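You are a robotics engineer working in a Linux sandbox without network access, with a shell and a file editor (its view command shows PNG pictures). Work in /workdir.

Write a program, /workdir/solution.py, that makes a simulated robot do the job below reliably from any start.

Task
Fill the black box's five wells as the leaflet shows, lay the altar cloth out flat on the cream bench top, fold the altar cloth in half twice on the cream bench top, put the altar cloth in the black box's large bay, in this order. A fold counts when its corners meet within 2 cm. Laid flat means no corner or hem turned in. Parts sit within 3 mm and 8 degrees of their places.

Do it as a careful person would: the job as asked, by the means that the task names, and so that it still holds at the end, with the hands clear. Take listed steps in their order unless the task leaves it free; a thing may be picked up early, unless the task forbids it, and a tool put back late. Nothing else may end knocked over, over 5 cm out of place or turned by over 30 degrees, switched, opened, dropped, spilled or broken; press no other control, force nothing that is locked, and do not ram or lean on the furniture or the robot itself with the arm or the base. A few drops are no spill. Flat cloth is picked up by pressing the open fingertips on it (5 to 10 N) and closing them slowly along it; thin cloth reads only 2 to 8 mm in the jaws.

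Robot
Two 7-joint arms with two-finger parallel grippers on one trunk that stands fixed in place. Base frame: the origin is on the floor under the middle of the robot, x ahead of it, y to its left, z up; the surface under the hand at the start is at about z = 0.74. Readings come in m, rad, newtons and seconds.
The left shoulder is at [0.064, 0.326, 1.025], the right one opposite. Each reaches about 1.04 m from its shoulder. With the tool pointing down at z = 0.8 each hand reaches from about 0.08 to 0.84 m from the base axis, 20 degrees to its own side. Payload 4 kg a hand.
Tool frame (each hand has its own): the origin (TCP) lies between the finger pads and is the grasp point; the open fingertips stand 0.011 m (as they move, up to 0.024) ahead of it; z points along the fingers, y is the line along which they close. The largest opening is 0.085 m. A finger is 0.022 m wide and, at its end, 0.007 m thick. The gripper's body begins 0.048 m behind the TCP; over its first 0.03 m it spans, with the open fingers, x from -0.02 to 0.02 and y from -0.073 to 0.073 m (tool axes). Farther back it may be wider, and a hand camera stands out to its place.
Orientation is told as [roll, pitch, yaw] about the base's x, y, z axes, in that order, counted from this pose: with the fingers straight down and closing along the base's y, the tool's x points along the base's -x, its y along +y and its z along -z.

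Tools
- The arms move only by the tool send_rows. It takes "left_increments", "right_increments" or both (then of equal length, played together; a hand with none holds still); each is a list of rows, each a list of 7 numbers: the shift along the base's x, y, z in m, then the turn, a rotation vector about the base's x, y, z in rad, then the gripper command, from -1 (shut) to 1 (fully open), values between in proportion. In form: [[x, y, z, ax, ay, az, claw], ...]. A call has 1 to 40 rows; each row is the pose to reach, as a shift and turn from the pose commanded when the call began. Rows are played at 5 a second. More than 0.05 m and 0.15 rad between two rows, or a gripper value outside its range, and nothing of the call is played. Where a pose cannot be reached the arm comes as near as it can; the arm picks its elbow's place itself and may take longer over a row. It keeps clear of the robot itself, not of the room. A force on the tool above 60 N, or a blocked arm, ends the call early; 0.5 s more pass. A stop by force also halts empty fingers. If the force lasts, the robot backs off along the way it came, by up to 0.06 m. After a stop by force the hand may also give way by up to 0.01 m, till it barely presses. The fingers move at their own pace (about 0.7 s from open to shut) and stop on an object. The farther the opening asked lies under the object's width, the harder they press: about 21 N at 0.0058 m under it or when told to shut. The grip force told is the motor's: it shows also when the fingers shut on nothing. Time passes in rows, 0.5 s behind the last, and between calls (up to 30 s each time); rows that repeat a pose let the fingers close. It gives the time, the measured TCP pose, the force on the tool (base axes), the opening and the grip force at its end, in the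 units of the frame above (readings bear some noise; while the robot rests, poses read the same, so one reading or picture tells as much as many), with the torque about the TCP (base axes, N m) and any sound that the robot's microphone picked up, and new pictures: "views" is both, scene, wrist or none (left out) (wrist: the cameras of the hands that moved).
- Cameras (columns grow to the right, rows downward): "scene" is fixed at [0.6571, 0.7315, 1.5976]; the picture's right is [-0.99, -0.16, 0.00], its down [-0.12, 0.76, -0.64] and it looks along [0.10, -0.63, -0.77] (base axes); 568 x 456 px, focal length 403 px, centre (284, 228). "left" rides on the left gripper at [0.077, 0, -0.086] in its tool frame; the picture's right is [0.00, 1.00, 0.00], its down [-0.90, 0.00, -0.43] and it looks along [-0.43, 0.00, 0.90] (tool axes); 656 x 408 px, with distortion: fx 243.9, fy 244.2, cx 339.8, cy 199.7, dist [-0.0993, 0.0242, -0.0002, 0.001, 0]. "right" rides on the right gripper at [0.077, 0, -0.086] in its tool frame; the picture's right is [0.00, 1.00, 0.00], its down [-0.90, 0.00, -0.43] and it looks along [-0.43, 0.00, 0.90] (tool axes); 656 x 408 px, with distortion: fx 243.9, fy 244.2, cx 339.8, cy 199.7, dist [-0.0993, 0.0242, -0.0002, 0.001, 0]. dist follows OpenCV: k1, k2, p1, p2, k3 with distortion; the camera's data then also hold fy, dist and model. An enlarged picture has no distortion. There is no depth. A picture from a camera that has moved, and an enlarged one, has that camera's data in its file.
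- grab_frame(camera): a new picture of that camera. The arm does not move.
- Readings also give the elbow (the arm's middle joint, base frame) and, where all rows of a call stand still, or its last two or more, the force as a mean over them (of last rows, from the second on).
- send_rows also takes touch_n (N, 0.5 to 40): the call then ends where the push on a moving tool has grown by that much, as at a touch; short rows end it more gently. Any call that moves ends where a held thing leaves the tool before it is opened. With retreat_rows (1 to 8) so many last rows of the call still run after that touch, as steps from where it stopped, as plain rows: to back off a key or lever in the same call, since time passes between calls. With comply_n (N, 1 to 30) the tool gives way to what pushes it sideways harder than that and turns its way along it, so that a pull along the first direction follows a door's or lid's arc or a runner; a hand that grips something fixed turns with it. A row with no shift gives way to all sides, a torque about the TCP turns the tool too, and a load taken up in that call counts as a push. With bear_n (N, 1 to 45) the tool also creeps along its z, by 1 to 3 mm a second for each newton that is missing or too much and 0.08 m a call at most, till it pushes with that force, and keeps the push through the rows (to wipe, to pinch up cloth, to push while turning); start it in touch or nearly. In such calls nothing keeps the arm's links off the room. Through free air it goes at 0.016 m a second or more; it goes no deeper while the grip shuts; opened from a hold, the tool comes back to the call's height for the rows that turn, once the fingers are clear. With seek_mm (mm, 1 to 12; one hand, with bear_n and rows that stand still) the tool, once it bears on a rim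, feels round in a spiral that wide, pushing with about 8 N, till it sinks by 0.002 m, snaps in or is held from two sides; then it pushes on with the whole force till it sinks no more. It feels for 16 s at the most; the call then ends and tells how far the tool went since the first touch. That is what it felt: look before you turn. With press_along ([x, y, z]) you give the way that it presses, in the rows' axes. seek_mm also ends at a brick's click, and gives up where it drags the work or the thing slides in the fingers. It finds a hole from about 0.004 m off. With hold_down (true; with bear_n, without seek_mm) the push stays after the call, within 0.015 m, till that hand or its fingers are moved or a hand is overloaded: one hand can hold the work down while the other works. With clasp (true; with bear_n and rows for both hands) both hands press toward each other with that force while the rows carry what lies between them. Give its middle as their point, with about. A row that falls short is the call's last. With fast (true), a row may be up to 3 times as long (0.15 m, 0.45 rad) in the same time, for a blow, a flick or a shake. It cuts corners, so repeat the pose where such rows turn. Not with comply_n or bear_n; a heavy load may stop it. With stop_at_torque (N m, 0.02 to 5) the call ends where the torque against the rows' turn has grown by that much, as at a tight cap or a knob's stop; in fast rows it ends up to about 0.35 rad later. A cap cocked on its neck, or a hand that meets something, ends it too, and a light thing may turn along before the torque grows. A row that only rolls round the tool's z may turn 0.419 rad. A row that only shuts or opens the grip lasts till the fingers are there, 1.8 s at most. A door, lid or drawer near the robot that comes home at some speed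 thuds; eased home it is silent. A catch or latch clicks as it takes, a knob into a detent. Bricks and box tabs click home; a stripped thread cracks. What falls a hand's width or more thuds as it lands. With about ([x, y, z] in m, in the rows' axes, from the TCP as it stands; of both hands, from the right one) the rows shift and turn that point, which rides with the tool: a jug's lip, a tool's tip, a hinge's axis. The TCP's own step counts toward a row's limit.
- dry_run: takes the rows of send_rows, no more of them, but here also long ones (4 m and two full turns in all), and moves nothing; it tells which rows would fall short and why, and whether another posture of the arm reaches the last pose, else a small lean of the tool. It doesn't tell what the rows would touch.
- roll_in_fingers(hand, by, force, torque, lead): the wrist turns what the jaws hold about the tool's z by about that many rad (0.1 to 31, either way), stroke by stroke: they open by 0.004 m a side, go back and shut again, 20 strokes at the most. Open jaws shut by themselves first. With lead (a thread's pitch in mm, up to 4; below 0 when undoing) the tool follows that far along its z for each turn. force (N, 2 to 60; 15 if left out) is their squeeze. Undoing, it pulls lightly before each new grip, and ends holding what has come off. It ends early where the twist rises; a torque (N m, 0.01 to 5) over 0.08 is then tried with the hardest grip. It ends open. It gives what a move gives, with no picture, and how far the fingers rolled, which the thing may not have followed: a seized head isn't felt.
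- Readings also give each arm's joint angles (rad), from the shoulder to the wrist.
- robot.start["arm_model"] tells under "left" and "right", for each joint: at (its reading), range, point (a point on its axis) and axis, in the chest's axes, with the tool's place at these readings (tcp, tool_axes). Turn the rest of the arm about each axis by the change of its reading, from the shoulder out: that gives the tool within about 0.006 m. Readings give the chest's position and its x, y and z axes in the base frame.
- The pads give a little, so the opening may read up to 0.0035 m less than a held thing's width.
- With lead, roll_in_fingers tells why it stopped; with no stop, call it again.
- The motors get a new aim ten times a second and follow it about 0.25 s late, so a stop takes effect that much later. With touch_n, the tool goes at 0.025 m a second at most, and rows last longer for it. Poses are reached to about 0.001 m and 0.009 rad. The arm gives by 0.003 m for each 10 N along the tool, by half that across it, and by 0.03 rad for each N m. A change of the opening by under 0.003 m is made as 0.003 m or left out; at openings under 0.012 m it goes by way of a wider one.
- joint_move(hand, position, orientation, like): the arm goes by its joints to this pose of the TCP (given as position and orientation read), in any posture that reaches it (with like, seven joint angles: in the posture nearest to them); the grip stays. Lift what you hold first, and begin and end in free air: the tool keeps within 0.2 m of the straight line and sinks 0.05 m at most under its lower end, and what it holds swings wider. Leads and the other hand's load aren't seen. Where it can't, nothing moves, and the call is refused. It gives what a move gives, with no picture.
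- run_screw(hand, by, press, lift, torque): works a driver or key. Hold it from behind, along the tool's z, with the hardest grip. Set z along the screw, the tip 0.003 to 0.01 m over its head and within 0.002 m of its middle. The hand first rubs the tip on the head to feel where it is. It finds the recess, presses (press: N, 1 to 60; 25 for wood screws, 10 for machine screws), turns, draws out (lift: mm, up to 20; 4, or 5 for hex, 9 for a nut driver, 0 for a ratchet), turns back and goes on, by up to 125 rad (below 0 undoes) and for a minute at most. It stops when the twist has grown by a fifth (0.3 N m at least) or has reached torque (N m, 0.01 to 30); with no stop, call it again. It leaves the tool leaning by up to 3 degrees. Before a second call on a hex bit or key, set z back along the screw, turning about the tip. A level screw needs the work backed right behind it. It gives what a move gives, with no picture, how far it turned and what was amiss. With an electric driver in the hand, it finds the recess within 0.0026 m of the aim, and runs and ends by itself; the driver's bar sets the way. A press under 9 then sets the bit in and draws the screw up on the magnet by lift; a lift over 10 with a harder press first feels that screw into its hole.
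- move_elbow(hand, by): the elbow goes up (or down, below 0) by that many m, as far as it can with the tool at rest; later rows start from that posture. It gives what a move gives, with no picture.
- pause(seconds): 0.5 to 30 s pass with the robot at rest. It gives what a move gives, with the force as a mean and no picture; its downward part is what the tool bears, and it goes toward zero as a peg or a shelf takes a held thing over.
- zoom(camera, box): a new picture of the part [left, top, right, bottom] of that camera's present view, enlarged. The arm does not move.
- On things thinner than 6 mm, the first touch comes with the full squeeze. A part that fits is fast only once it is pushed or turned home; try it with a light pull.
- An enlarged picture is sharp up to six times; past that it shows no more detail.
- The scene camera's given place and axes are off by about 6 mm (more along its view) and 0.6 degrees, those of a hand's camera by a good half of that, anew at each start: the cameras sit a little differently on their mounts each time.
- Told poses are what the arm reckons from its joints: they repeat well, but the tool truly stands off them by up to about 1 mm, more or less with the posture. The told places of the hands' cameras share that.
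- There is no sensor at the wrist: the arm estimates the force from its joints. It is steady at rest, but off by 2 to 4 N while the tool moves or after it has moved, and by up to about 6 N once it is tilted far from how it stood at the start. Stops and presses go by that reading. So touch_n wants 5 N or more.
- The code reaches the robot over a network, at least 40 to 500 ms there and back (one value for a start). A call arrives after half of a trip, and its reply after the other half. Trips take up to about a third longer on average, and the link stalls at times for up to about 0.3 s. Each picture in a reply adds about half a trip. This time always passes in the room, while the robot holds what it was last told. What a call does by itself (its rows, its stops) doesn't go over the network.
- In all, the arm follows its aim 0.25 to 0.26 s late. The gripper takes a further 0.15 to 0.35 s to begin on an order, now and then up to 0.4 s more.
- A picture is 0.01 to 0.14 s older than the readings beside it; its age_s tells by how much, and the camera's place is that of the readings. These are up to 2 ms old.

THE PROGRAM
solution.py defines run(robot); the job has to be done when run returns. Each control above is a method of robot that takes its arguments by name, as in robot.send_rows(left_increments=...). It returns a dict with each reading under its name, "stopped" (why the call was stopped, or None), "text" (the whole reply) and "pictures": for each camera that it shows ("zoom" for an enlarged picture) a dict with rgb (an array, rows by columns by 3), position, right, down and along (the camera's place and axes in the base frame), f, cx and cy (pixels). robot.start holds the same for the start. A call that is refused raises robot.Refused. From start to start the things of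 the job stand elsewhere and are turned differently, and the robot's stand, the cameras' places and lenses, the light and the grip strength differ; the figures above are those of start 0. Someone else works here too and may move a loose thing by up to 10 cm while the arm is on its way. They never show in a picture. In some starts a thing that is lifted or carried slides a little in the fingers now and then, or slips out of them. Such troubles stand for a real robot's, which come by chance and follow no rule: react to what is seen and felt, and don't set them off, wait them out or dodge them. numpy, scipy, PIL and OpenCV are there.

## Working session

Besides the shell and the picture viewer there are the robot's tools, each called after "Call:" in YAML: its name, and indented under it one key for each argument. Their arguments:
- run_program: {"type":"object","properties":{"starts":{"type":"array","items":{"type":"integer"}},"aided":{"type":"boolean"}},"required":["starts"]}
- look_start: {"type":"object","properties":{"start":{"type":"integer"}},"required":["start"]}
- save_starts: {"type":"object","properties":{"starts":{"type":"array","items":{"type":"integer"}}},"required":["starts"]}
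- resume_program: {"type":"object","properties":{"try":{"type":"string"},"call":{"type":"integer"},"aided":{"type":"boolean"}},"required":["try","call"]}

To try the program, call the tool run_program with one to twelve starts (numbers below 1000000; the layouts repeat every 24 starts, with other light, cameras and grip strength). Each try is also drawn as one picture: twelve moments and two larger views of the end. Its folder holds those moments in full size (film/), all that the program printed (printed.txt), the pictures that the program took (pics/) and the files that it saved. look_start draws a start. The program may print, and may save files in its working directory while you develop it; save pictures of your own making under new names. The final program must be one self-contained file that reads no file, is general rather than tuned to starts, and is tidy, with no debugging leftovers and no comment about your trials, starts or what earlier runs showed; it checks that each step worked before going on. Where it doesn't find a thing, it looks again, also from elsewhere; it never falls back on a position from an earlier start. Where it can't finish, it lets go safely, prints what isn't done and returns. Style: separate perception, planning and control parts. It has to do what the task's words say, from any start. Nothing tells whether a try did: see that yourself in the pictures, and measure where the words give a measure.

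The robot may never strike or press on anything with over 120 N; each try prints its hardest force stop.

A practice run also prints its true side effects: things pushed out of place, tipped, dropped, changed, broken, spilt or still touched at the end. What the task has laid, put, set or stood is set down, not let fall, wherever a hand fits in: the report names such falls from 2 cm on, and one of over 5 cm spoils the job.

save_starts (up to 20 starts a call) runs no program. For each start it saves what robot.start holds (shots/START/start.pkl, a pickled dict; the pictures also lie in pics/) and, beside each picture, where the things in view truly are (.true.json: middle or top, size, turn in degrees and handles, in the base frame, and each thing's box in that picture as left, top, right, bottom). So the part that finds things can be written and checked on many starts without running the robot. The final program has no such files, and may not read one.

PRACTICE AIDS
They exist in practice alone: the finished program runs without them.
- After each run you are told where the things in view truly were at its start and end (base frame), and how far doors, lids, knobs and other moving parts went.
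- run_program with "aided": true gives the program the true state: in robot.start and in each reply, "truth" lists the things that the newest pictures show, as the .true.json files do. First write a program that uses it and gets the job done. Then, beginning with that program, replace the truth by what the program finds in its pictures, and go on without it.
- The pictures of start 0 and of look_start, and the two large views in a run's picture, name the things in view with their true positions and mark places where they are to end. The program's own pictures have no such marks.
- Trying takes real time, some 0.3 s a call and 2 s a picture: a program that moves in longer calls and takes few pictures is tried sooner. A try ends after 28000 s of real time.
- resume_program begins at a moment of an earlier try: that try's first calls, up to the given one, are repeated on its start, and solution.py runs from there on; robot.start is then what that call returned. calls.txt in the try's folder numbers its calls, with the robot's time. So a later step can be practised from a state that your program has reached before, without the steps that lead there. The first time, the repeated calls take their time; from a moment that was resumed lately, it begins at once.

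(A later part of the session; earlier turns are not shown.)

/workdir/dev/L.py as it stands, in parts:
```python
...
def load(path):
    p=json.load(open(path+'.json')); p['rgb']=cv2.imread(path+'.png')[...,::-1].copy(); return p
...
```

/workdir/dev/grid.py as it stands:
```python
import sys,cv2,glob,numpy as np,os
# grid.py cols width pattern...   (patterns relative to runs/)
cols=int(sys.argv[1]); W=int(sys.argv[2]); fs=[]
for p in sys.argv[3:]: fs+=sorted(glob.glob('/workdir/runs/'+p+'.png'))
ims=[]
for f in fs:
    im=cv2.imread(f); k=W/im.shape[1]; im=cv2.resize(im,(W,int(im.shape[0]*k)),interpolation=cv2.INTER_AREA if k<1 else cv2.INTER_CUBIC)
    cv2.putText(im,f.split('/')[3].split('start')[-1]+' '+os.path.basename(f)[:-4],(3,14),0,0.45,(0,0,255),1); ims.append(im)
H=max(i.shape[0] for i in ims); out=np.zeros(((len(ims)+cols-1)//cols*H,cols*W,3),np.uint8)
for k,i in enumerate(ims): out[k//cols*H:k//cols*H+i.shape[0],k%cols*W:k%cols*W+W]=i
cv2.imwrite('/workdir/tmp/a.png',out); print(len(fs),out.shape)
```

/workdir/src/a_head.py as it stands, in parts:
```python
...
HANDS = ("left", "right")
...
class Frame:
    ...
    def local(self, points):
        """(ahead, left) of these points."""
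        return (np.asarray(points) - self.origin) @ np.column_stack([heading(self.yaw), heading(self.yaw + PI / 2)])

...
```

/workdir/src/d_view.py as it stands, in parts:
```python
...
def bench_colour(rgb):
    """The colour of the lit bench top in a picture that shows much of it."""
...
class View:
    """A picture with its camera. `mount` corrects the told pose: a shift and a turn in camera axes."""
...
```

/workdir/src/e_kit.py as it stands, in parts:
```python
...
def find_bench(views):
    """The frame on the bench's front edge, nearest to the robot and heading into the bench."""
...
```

View /workdir/tmp/a.png

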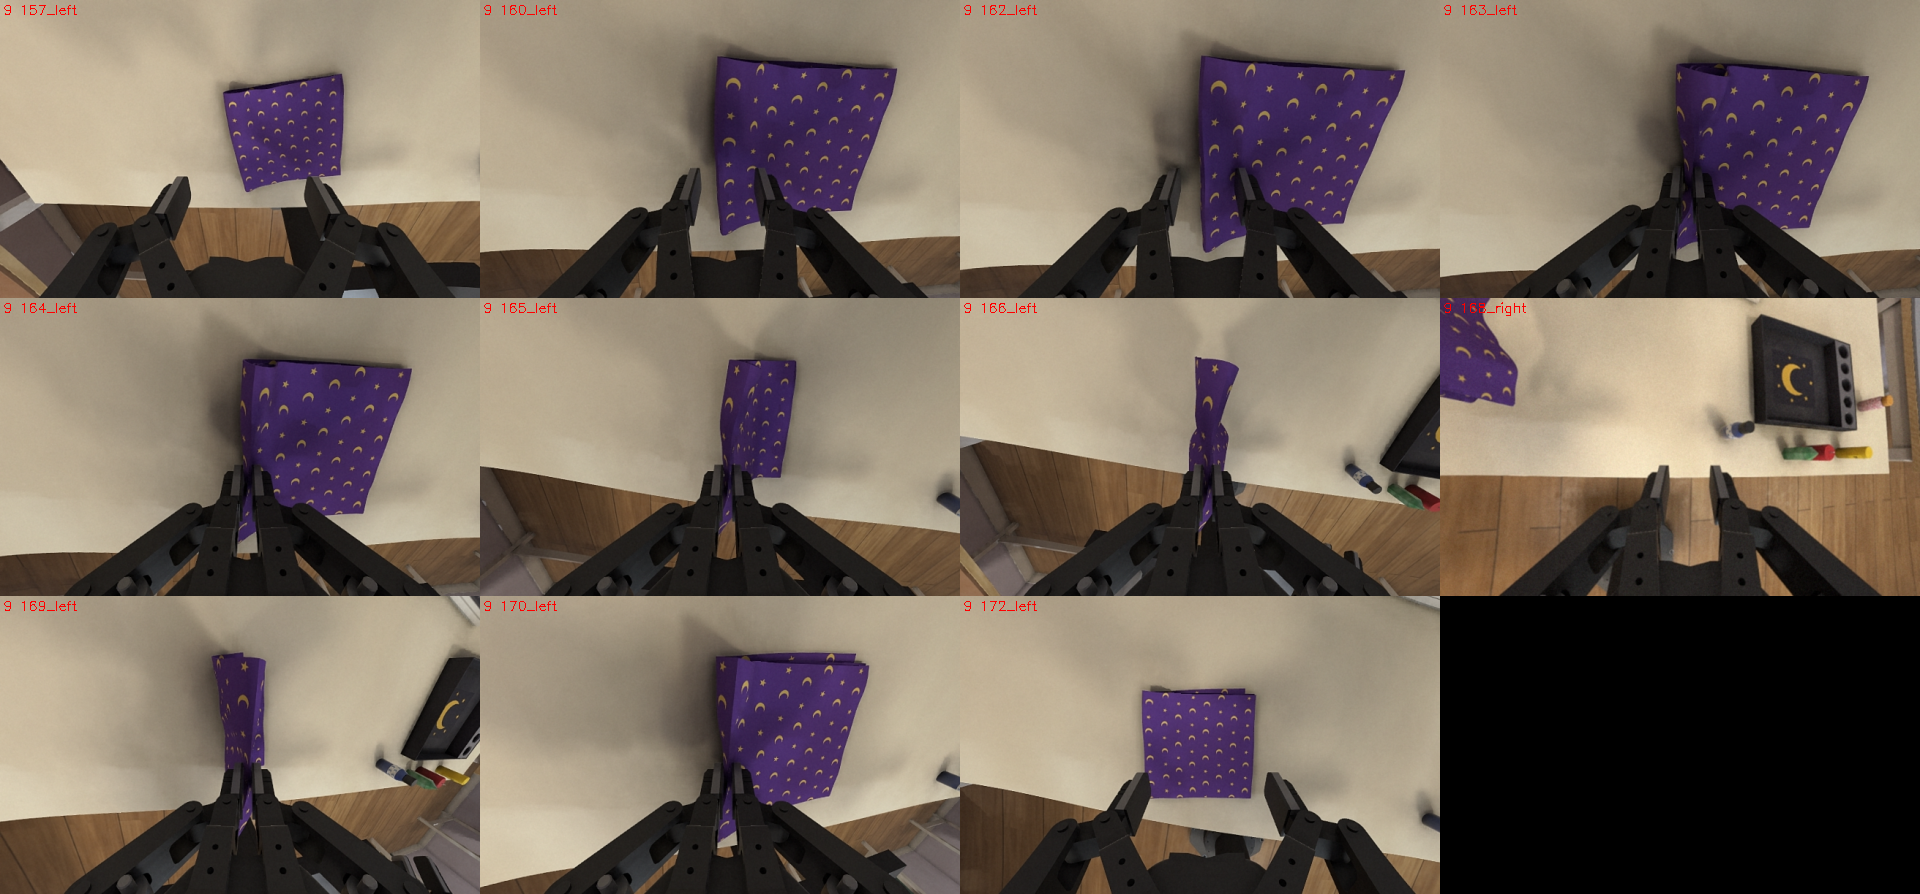

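```bash
cd /workdir; cat > dev/m10.py <<'EOF'
import sys; sys.path.insert(0,'dev'); from L import *
import pickle
g=src('a_head','d_view','e_kit','b_reach'); globals().update(g)
for s in range(24):
    st=pickle.load(open(f'shots/{s}/start.pkl','rb'))
    T={}
    for f in glob.glob(f'shots/{s}/pics/*.true.json'):
        j=json.load(open(f)); 
        for t in (j if isinstance(j,list) else j['things']): T[t['name']]=t
    b=find_bench([View(st['pictures'][h],white=bench_colour(st['pictures'][h]['rgb'])) for h in HANDS])
    c=np.array(T['altar cloth']['centre']); bx=np.array(T['altar kit box']['centre'])
    print(s,'bench d %.3f yaw %.0f'%(np.linalg.norm(b.origin),np.degrees(b.yaw)),'cloth',b.local(c).round(3),'c2',b.local(np.array(T['altar cloth']['own_corners'][2])).round(3),'box',b.local(bx).round(3),'yaw %.0f'%(T['altar kit box']['yaw']-np.degrees(b.yaw)),'L',st['left_position'],'R',st['right_position'])
print(T.keys())
EOF
python3 dev/m10.py
```

```text
0 bench d 0.489 yaw -0 cloth [0.188 0.4  ] c2 [0.159 0.279] box [ 0.276 -0.325] yaw -80 L [0.473, 0.2681, 1.0712] R [0.5232, -0.1472, 1.0328]
1 bench d 0.541 yaw 0 cloth [0.186 0.349] c2 [0.157 0.228] box [ 0.236 -0.287] yaw -93 L [0.5078, 0.194, 1.0302] R [0.5099, -0.1883, 0.9919]
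2 bench d 0.541 yaw -0 cloth [0.185 0.253] c2 [0.157 0.132] box [ 0.217 -0.386] yaw -94 L [0.4359, 0.1465, 1.0909] R [0.4872, -0.2412, 1.0698]
3 bench d 0.540 yaw 0 cloth [0.189 0.344] c2 [0.159 0.224] box [ 0.227 -0.383] yaw -93 L [0.516, 0.1701, 1.0135] R [0.3033, -0.577, 1.075]
4 bench d 0.537 yaw -0 cloth [0.189 0.35 ] c2 [0.161 0.229] box [ 0.217 -0.322] yaw -93 L [0.5114, 0.1832, 1.0211] R [0.513, -0.1795, 1.0047]
5 bench d 0.538 yaw -0 cloth [0.188 0.351] c2 [0.159 0.23 ] box [ 0.226 -0.37 ] yaw -102 L [0.5209, 0.1544, 1.0069] R [0.4279, -0.1679, 1.0856]
6 bench d 0.493 yaw -1 cloth [0.181 0.306] c2 [0.153 0.185] box [ 0.222 -0.28 ] yaw -87 L [0.5146, 0.1742, 1.0418] R [0.4858, -0.2434, 1.0297]
7 bench d 0.539 yaw 0 cloth [0.19  0.346] c2 [0.16  0.225] box [ 0.221 -0.368] yaw -92 L [0.498, 0.217, 1.0607] R [0.4933, -0.2288, 1.0521]
8 bench d 0.488 yaw -0 cloth [0.188 0.4  ] c2 [0.159 0.279] box [ 0.247 -0.327] yaw -110 L [0.432, 0.1567, 1.092] R [0.5203, -0.1566, 1.0263]
9 bench d 0.493 yaw -0 cloth [0.183 0.301] c2 [0.154 0.18 ] box [ 0.209 -0.361] yaw -89 L [0.5189, 0.1618, 1.0376] R [0.4824, -0.2513, 1.025]
10 bench d 0.538 yaw -1 cloth [0.186 0.356] c2 [0.158 0.235] box [ 0.211 -0.328] yaw -87 L [0.4831, 0.249, 1.0665] R [0.4197, -0.188, 1.0834]
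11 bench d 0.486 yaw 0 cloth [0.192 0.297] c2 [0.163 0.176] box [ 0.275 -0.321] yaw -83 L [0.5295, 0.123, 0.9993] R [0.4997, -0.2131, 1.0141]
12 bench d 0.492 yaw 0 cloth [0.186 0.297] c2 [0.156 0.177] box [ 0.215 -0.31 ] yaw -96 L [0.4446, 0.1155, 1.054] R [0.4761, -0.2622, 1.0428]
13 bench d 0.487 yaw -0 cloth [0.189 0.301] c2 [0.16 0.18] box [ 0.266 -0.387] yaw -93 L [0.4264, 0.1709, 1.0828] R [0.4579, -0.2924, 1.0394]
14 bench d 0.538 yaw 1 cloth [0.193 0.341] c2 [0.163 0.221] box [ 0.227 -0.231] yaw -99 L [0.5056, 0.1996, 1.0487] R [0.3171, -0.5646, 1.0591]
15 bench d 0.489 yaw 0 cloth [0.19  0.295] c2 [0.16  0.174] box [ 0.232 -0.383] yaw -105 L [0.445, 0.1155, 1.0554] R [0.4211, -0.1853, 1.0747]
16 bench d 0.535 yaw -45 cloth [0.195 0.345] c2 [0.166 0.223] box [ 0.24  -0.233] yaw -71 L [0.3741, -0.0436, 1.0222] R [0.0646, -0.8024, 1.0312]
17 bench d 0.538 yaw 0 cloth [0.192 0.344] c2 [0.162 0.223] box [ 0.212 -0.333] yaw -90 L [0.4878, 0.2398, 1.0566] R [0.5092, -0.1905, 1.0472]
18 bench d 0.487 yaw -0 cloth [0.19 0.3 ] c2 [0.161 0.179] box [ 0.211 -0.355] yaw -89 L [0.5149, 0.1763, 1.0386] R [0.4815, -0.2511, 1.0732]
19 bench d 0.492 yaw -0 cloth [0.185 0.299] c2 [0.156 0.178] box [ 0.21  -0.386] yaw -84 L [0.5162, 0.1691, 0.9936] R [0.4948, -0.304, 1.0098]
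20 bench d 0.538 yaw -0 cloth [0.189 0.349] c2 [0.16  0.228] box [ 0.227 -0.293] yaw -91 L [0.506, 0.198, 1.047] R [0.4869, -0.2413, 1.0191]
21 bench d 0.536 yaw 0 cloth [0.192 0.348] c2 [0.163 0.227] box [ 0.229 -0.283] yaw -92 L [0.4998, 0.2135, 1.0351] R [0.4979, -0.2186, 1.0576]
22 bench d 0.537 yaw -0 cloth [0.19  0.449] c2 [0.161 0.328] box [ 0.212 -0.248] yaw -92 L [0.4525, 0.3005, 1.0385] R [0.4465, -0.1104, 1.0898]
23 bench d 0.539 yaw 0 cloth [0.19  0.344] c2 [0.16  0.223] box [ 0.208 -0.302] yaw -95 L [0.4859, 0.2433, 1.0501] R [0.4302, -0.162, 1.0937]
dict_keys(['altar kit box', 'votive candle', 'moon oil bottle', 'rose salt jar', 'jade point', 'incense tube', 'altar cloth', 'cream bench top', "black box's large bay"])
```

```bash
cd /workdir; ls runs/00[4-9]_start9/pics runs/01[0-6]_start9/pics | tr '\n' ' ' | sed 's/[0-9]*_[a-z]*.json//g'; echo; cat runs/016_start9/printed.txt; sed -n '/^def run/,$p' runs/016_start9/solution.py; cat runs/015_start9/printed.txt
```

```text
runs/004_start9/pics:  000_left.png  000_right.png  000_scene.png  001_left.png  001_right.png  002_zoom.png  003_zoom.png  runs/005_start9/pics:  000_left.png  000_right.png  000_scene.png  007_left.png  008_left.png  008_scene.png  009_left.png  009_scene.png  010_scene.png  016_right.png  017_right.png  017_scene.png  018_left.png  018_right.png  018_scene.png  019_scene.png  runs/006_start9/pics:  000_left.png  000_right.png  000_scene.png  011_right.png  012_left.png  013_right.png  014_left.png  015_left.png  runs/007_start9/pics:  016_left.png  022_left.png  028_left.png  033_left.png  040_left.png  045_left.png  runs/008_start9/pics:  047_left.png  048_left.png  055_left.png  057_right.png  058_left.png  062_right.png  064_left.png  065_right.png  runs/009_start9/pics:  048_left.png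  049_left.png  060_left.png  061_right.png  062_left.png  062_right.png  063_left.png  063_right.png  065_left.png  065_right.png  068_left.png  runs/010_start9/pics:  048_left.png  049_left.png  062_left.png  062_right.png  063_left.png  063_right.png  064_left.png  064_right.png  067_left.png  runs/011_start9/pics:  048_left.png  049_left.png  057_zoom.png  066_zoom.png  075_zoom.png  083_zoom.png  092_zoom.png  runs/012_start9/pics:  048_left.png  049_left.png  064_left.png  064_right.png  065_left.png  065_right.png  066_left.png  066_right.png  069_left.png  runs/013_start9/pics:  048_left.png  049_left.png  runs/014_start9/pics:  000_left.png  000_right.png  000_scene.png  runs/015_start9/pics:  048_left.png  049_left.png  063_left.png  063_right.png  065_left.png  065_right.png  066_left.png  066_right.png  069_left.png  runs/016_start9/pics:  048_left.png  049_left.png  098_left.png  098_right.png 
start open 0.98 (0.772 0.518 0.744) (0.485 0.418 0.738) (0.560 0.125 0.746) (0.863 0.214 0.741) sides [0.304 0.303 0.316 0.317]
pin left 0.0028 9.0
pull2 open 0.88 (0.706 0.424 0.742) (0.475 0.286 0.684) (0.524 0.013 0.770) (0.806 0.125 0.741) sides [0.275 0.29  0.305 0.315]
pin left 0.002 10.0
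pull3 open 0.7 (0.843 0.301 0.743) (0.542 0.225 0.741) (0.740 -0.006 0.776) (0.836 -0.008 0.745) sides [0.31  0.306 0.101 0.309]
pin left 0.0024 24.2
pull0 open 0.63 (0.837 0.312 0.750) (0.556 0.235 0.741) (0.748 0.002 0.775) (0.853 0.023 0.741) sides [0.291 0.304 0.112 0.29 ]
pin left 0.0024 4.8
pull1 open 0.95 (0.786 0.351 0.743) (0.493 0.294 0.741) (0.562 -0.007 0.741) (0.842 0.039 0.741) sides [0.298 0.309 0.284 0.317]
pin left 0.0 27.2
pin left 0.0 30.1
pin left 0.0 28.9
pull2 open 0.98 (0.786 0.351 0.743) (0.493 0.294 0.741) (0.538 -0.012 0.746) (0.843 0.039 0.741) sides [0.298 0.309 0.309 0.317]
#39 t=172.0 stop: None | l p[0.7205, 0.2808, 0.8799] o[-0.003, 0.499, 3.136] F[-0.7, 0.6, 0.9] op0.0452 ff0 | r p[0.7008, -0.05, 0.8796] o[0.002, 0.599, -3.138] F[-1.6, 0.4, -0.2] op0.0405 ff0
def run(robot):
    x=X(robot); x.pic('left'); c=show(x,'start')
    T={2:[0.52,0.0,0],3:[0.83,0.0,0],0:[0.83,0.31,0],1:[0.52,0.31,0]}
    x.go(left=[([0.65,0.25,0.85],tool(PI,0.3,0))],say=False)
    for i in (2,3,0,1,2): pull(x,'left',i,T[i])
    x.go(left=[([0.72,0.28,0.88],tool(PI,0.5,0))],right=[([0.70,-0.05,0.88],tool(PI,0.6,0))],views='wrist')
start open 0.98 (0.772 0.518 0.744) (0.485 0.418 0.738) (0.560 0.125 0.746) (0.863 0.214 0.741) sides [0.304 0.303 0.316 0.317]
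pin left 0.002 7.3
 open 0.97 (0.801 0.501 0.743) (0.502 0.418 0.741) (0.579 0.115 0.745) (0.862 0.227 0.741) sides [0.31  0.313 0.304 0.281]
pin right 0.0024 26.1
 open 0.91 (0.793 0.497 0.743) (0.499 0.397 0.741) (0.582 0.133 0.747) (0.861 0.226 0.741) sides [0.311 0.277 0.294 0.279]
left corner-tcp d -0.004 e 0.019 z -0.028 right corner-tcp d 0.000 e -0.017 z -0.021
span 0.25907344518495135
#11 t=105.6 stop: None | l p[0.8083, 0.3462, 0.875] o[0.002, 0.452, -2.859] F[0.2, -1.4, 1.8] op0.0020 ff7 | r p[0.5632, 0.262, 0.8752] o[-0.295, 0.578, -3.016] F[-2.8, -0.8, -1.1] op0.0024 ff27
top open 0.55 (0.794 0.493 0.742) (0.499 0.397 0.741) (0.545 0.262 0.854) (0.812 0.326 0.838) sides [0.31  0.182 0.275 0.193]
#12 t=107.7 stop: None | l p[0.7741, 0.4707, 0.7806] o[0.0, 0.452, -2.859] F[0.3, 0.7, 0.3] op0.0020 ff8 | r p[0.5289, 0.3864, 0.781] o[-0.298, 0.578, -3.016] F[-1.5, -1.3, 0.5] op0.0024 ff26
down open 0.44 (0.796 0.490 0.744) (0.495 0.405 0.741) (0.511 0.386 0.760) (0.785 0.452 0.748) sides [0.313 0.031 0.282 0.04 ]
left corner-tcp d -0.021 e 0.005 z -0.033 right corner-tcp d 0.005 e -0.017 z -0.021
opened open 0.44 (0.796 0.490 0.744) (0.496 0.415 0.741) (0.521 0.359 0.747) (0.796 0.448 0.744) sides [0.309 0.062 0.289 0.042]
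released open 0.44 (0.796 0.490 0.744) (0.496 0.415 0.741) (0.521 0.359 0.747) (0.796 0.448 0.744) sides [0.309 0.062 0.289 0.042]
miss [array([-0.04 , -0.012]), array([-0.061,  0.008])]
```

```bash
cd /workdir; python3 dev/grid.py 3 640 '004_start9/pics/00[23]_zoom' '007_start9/pics/*' '016_start9/pics/098_left'; cat runs/007_start9/printed.txt | grep -v pinch
```

```text
9 (1203, 1920, 3)
put c2 open 0.58 (0.583 0.378 0.741) (0.539 0.197 0.741) (0.646 -0.027 0.760) (0.828 0.186 0.741) sides [0.186 0.249 0.281 0.311]
pulled open 0.69 (0.782 0.494 0.778) (0.588 0.345 0.741) (0.582 0.111 0.741) (0.878 0.204 0.741) sides [0.247 0.234 0.31  0.308]
put c0 open 0.71 (0.788 0.508 0.747) (0.593 0.353 0.741) (0.584 0.119 0.741) (0.883 0.212 0.741) sides [0.249 0.234 0.313 0.311]
[0.51512654 0.39657985 0.744     ]
put c1 open 0.98 (0.772 0.518 0.744) (0.485 0.418 0.738) (0.560 0.125 0.746) (0.863 0.214 0.741) sides [0.304 0.303 0.316 0.317]
```

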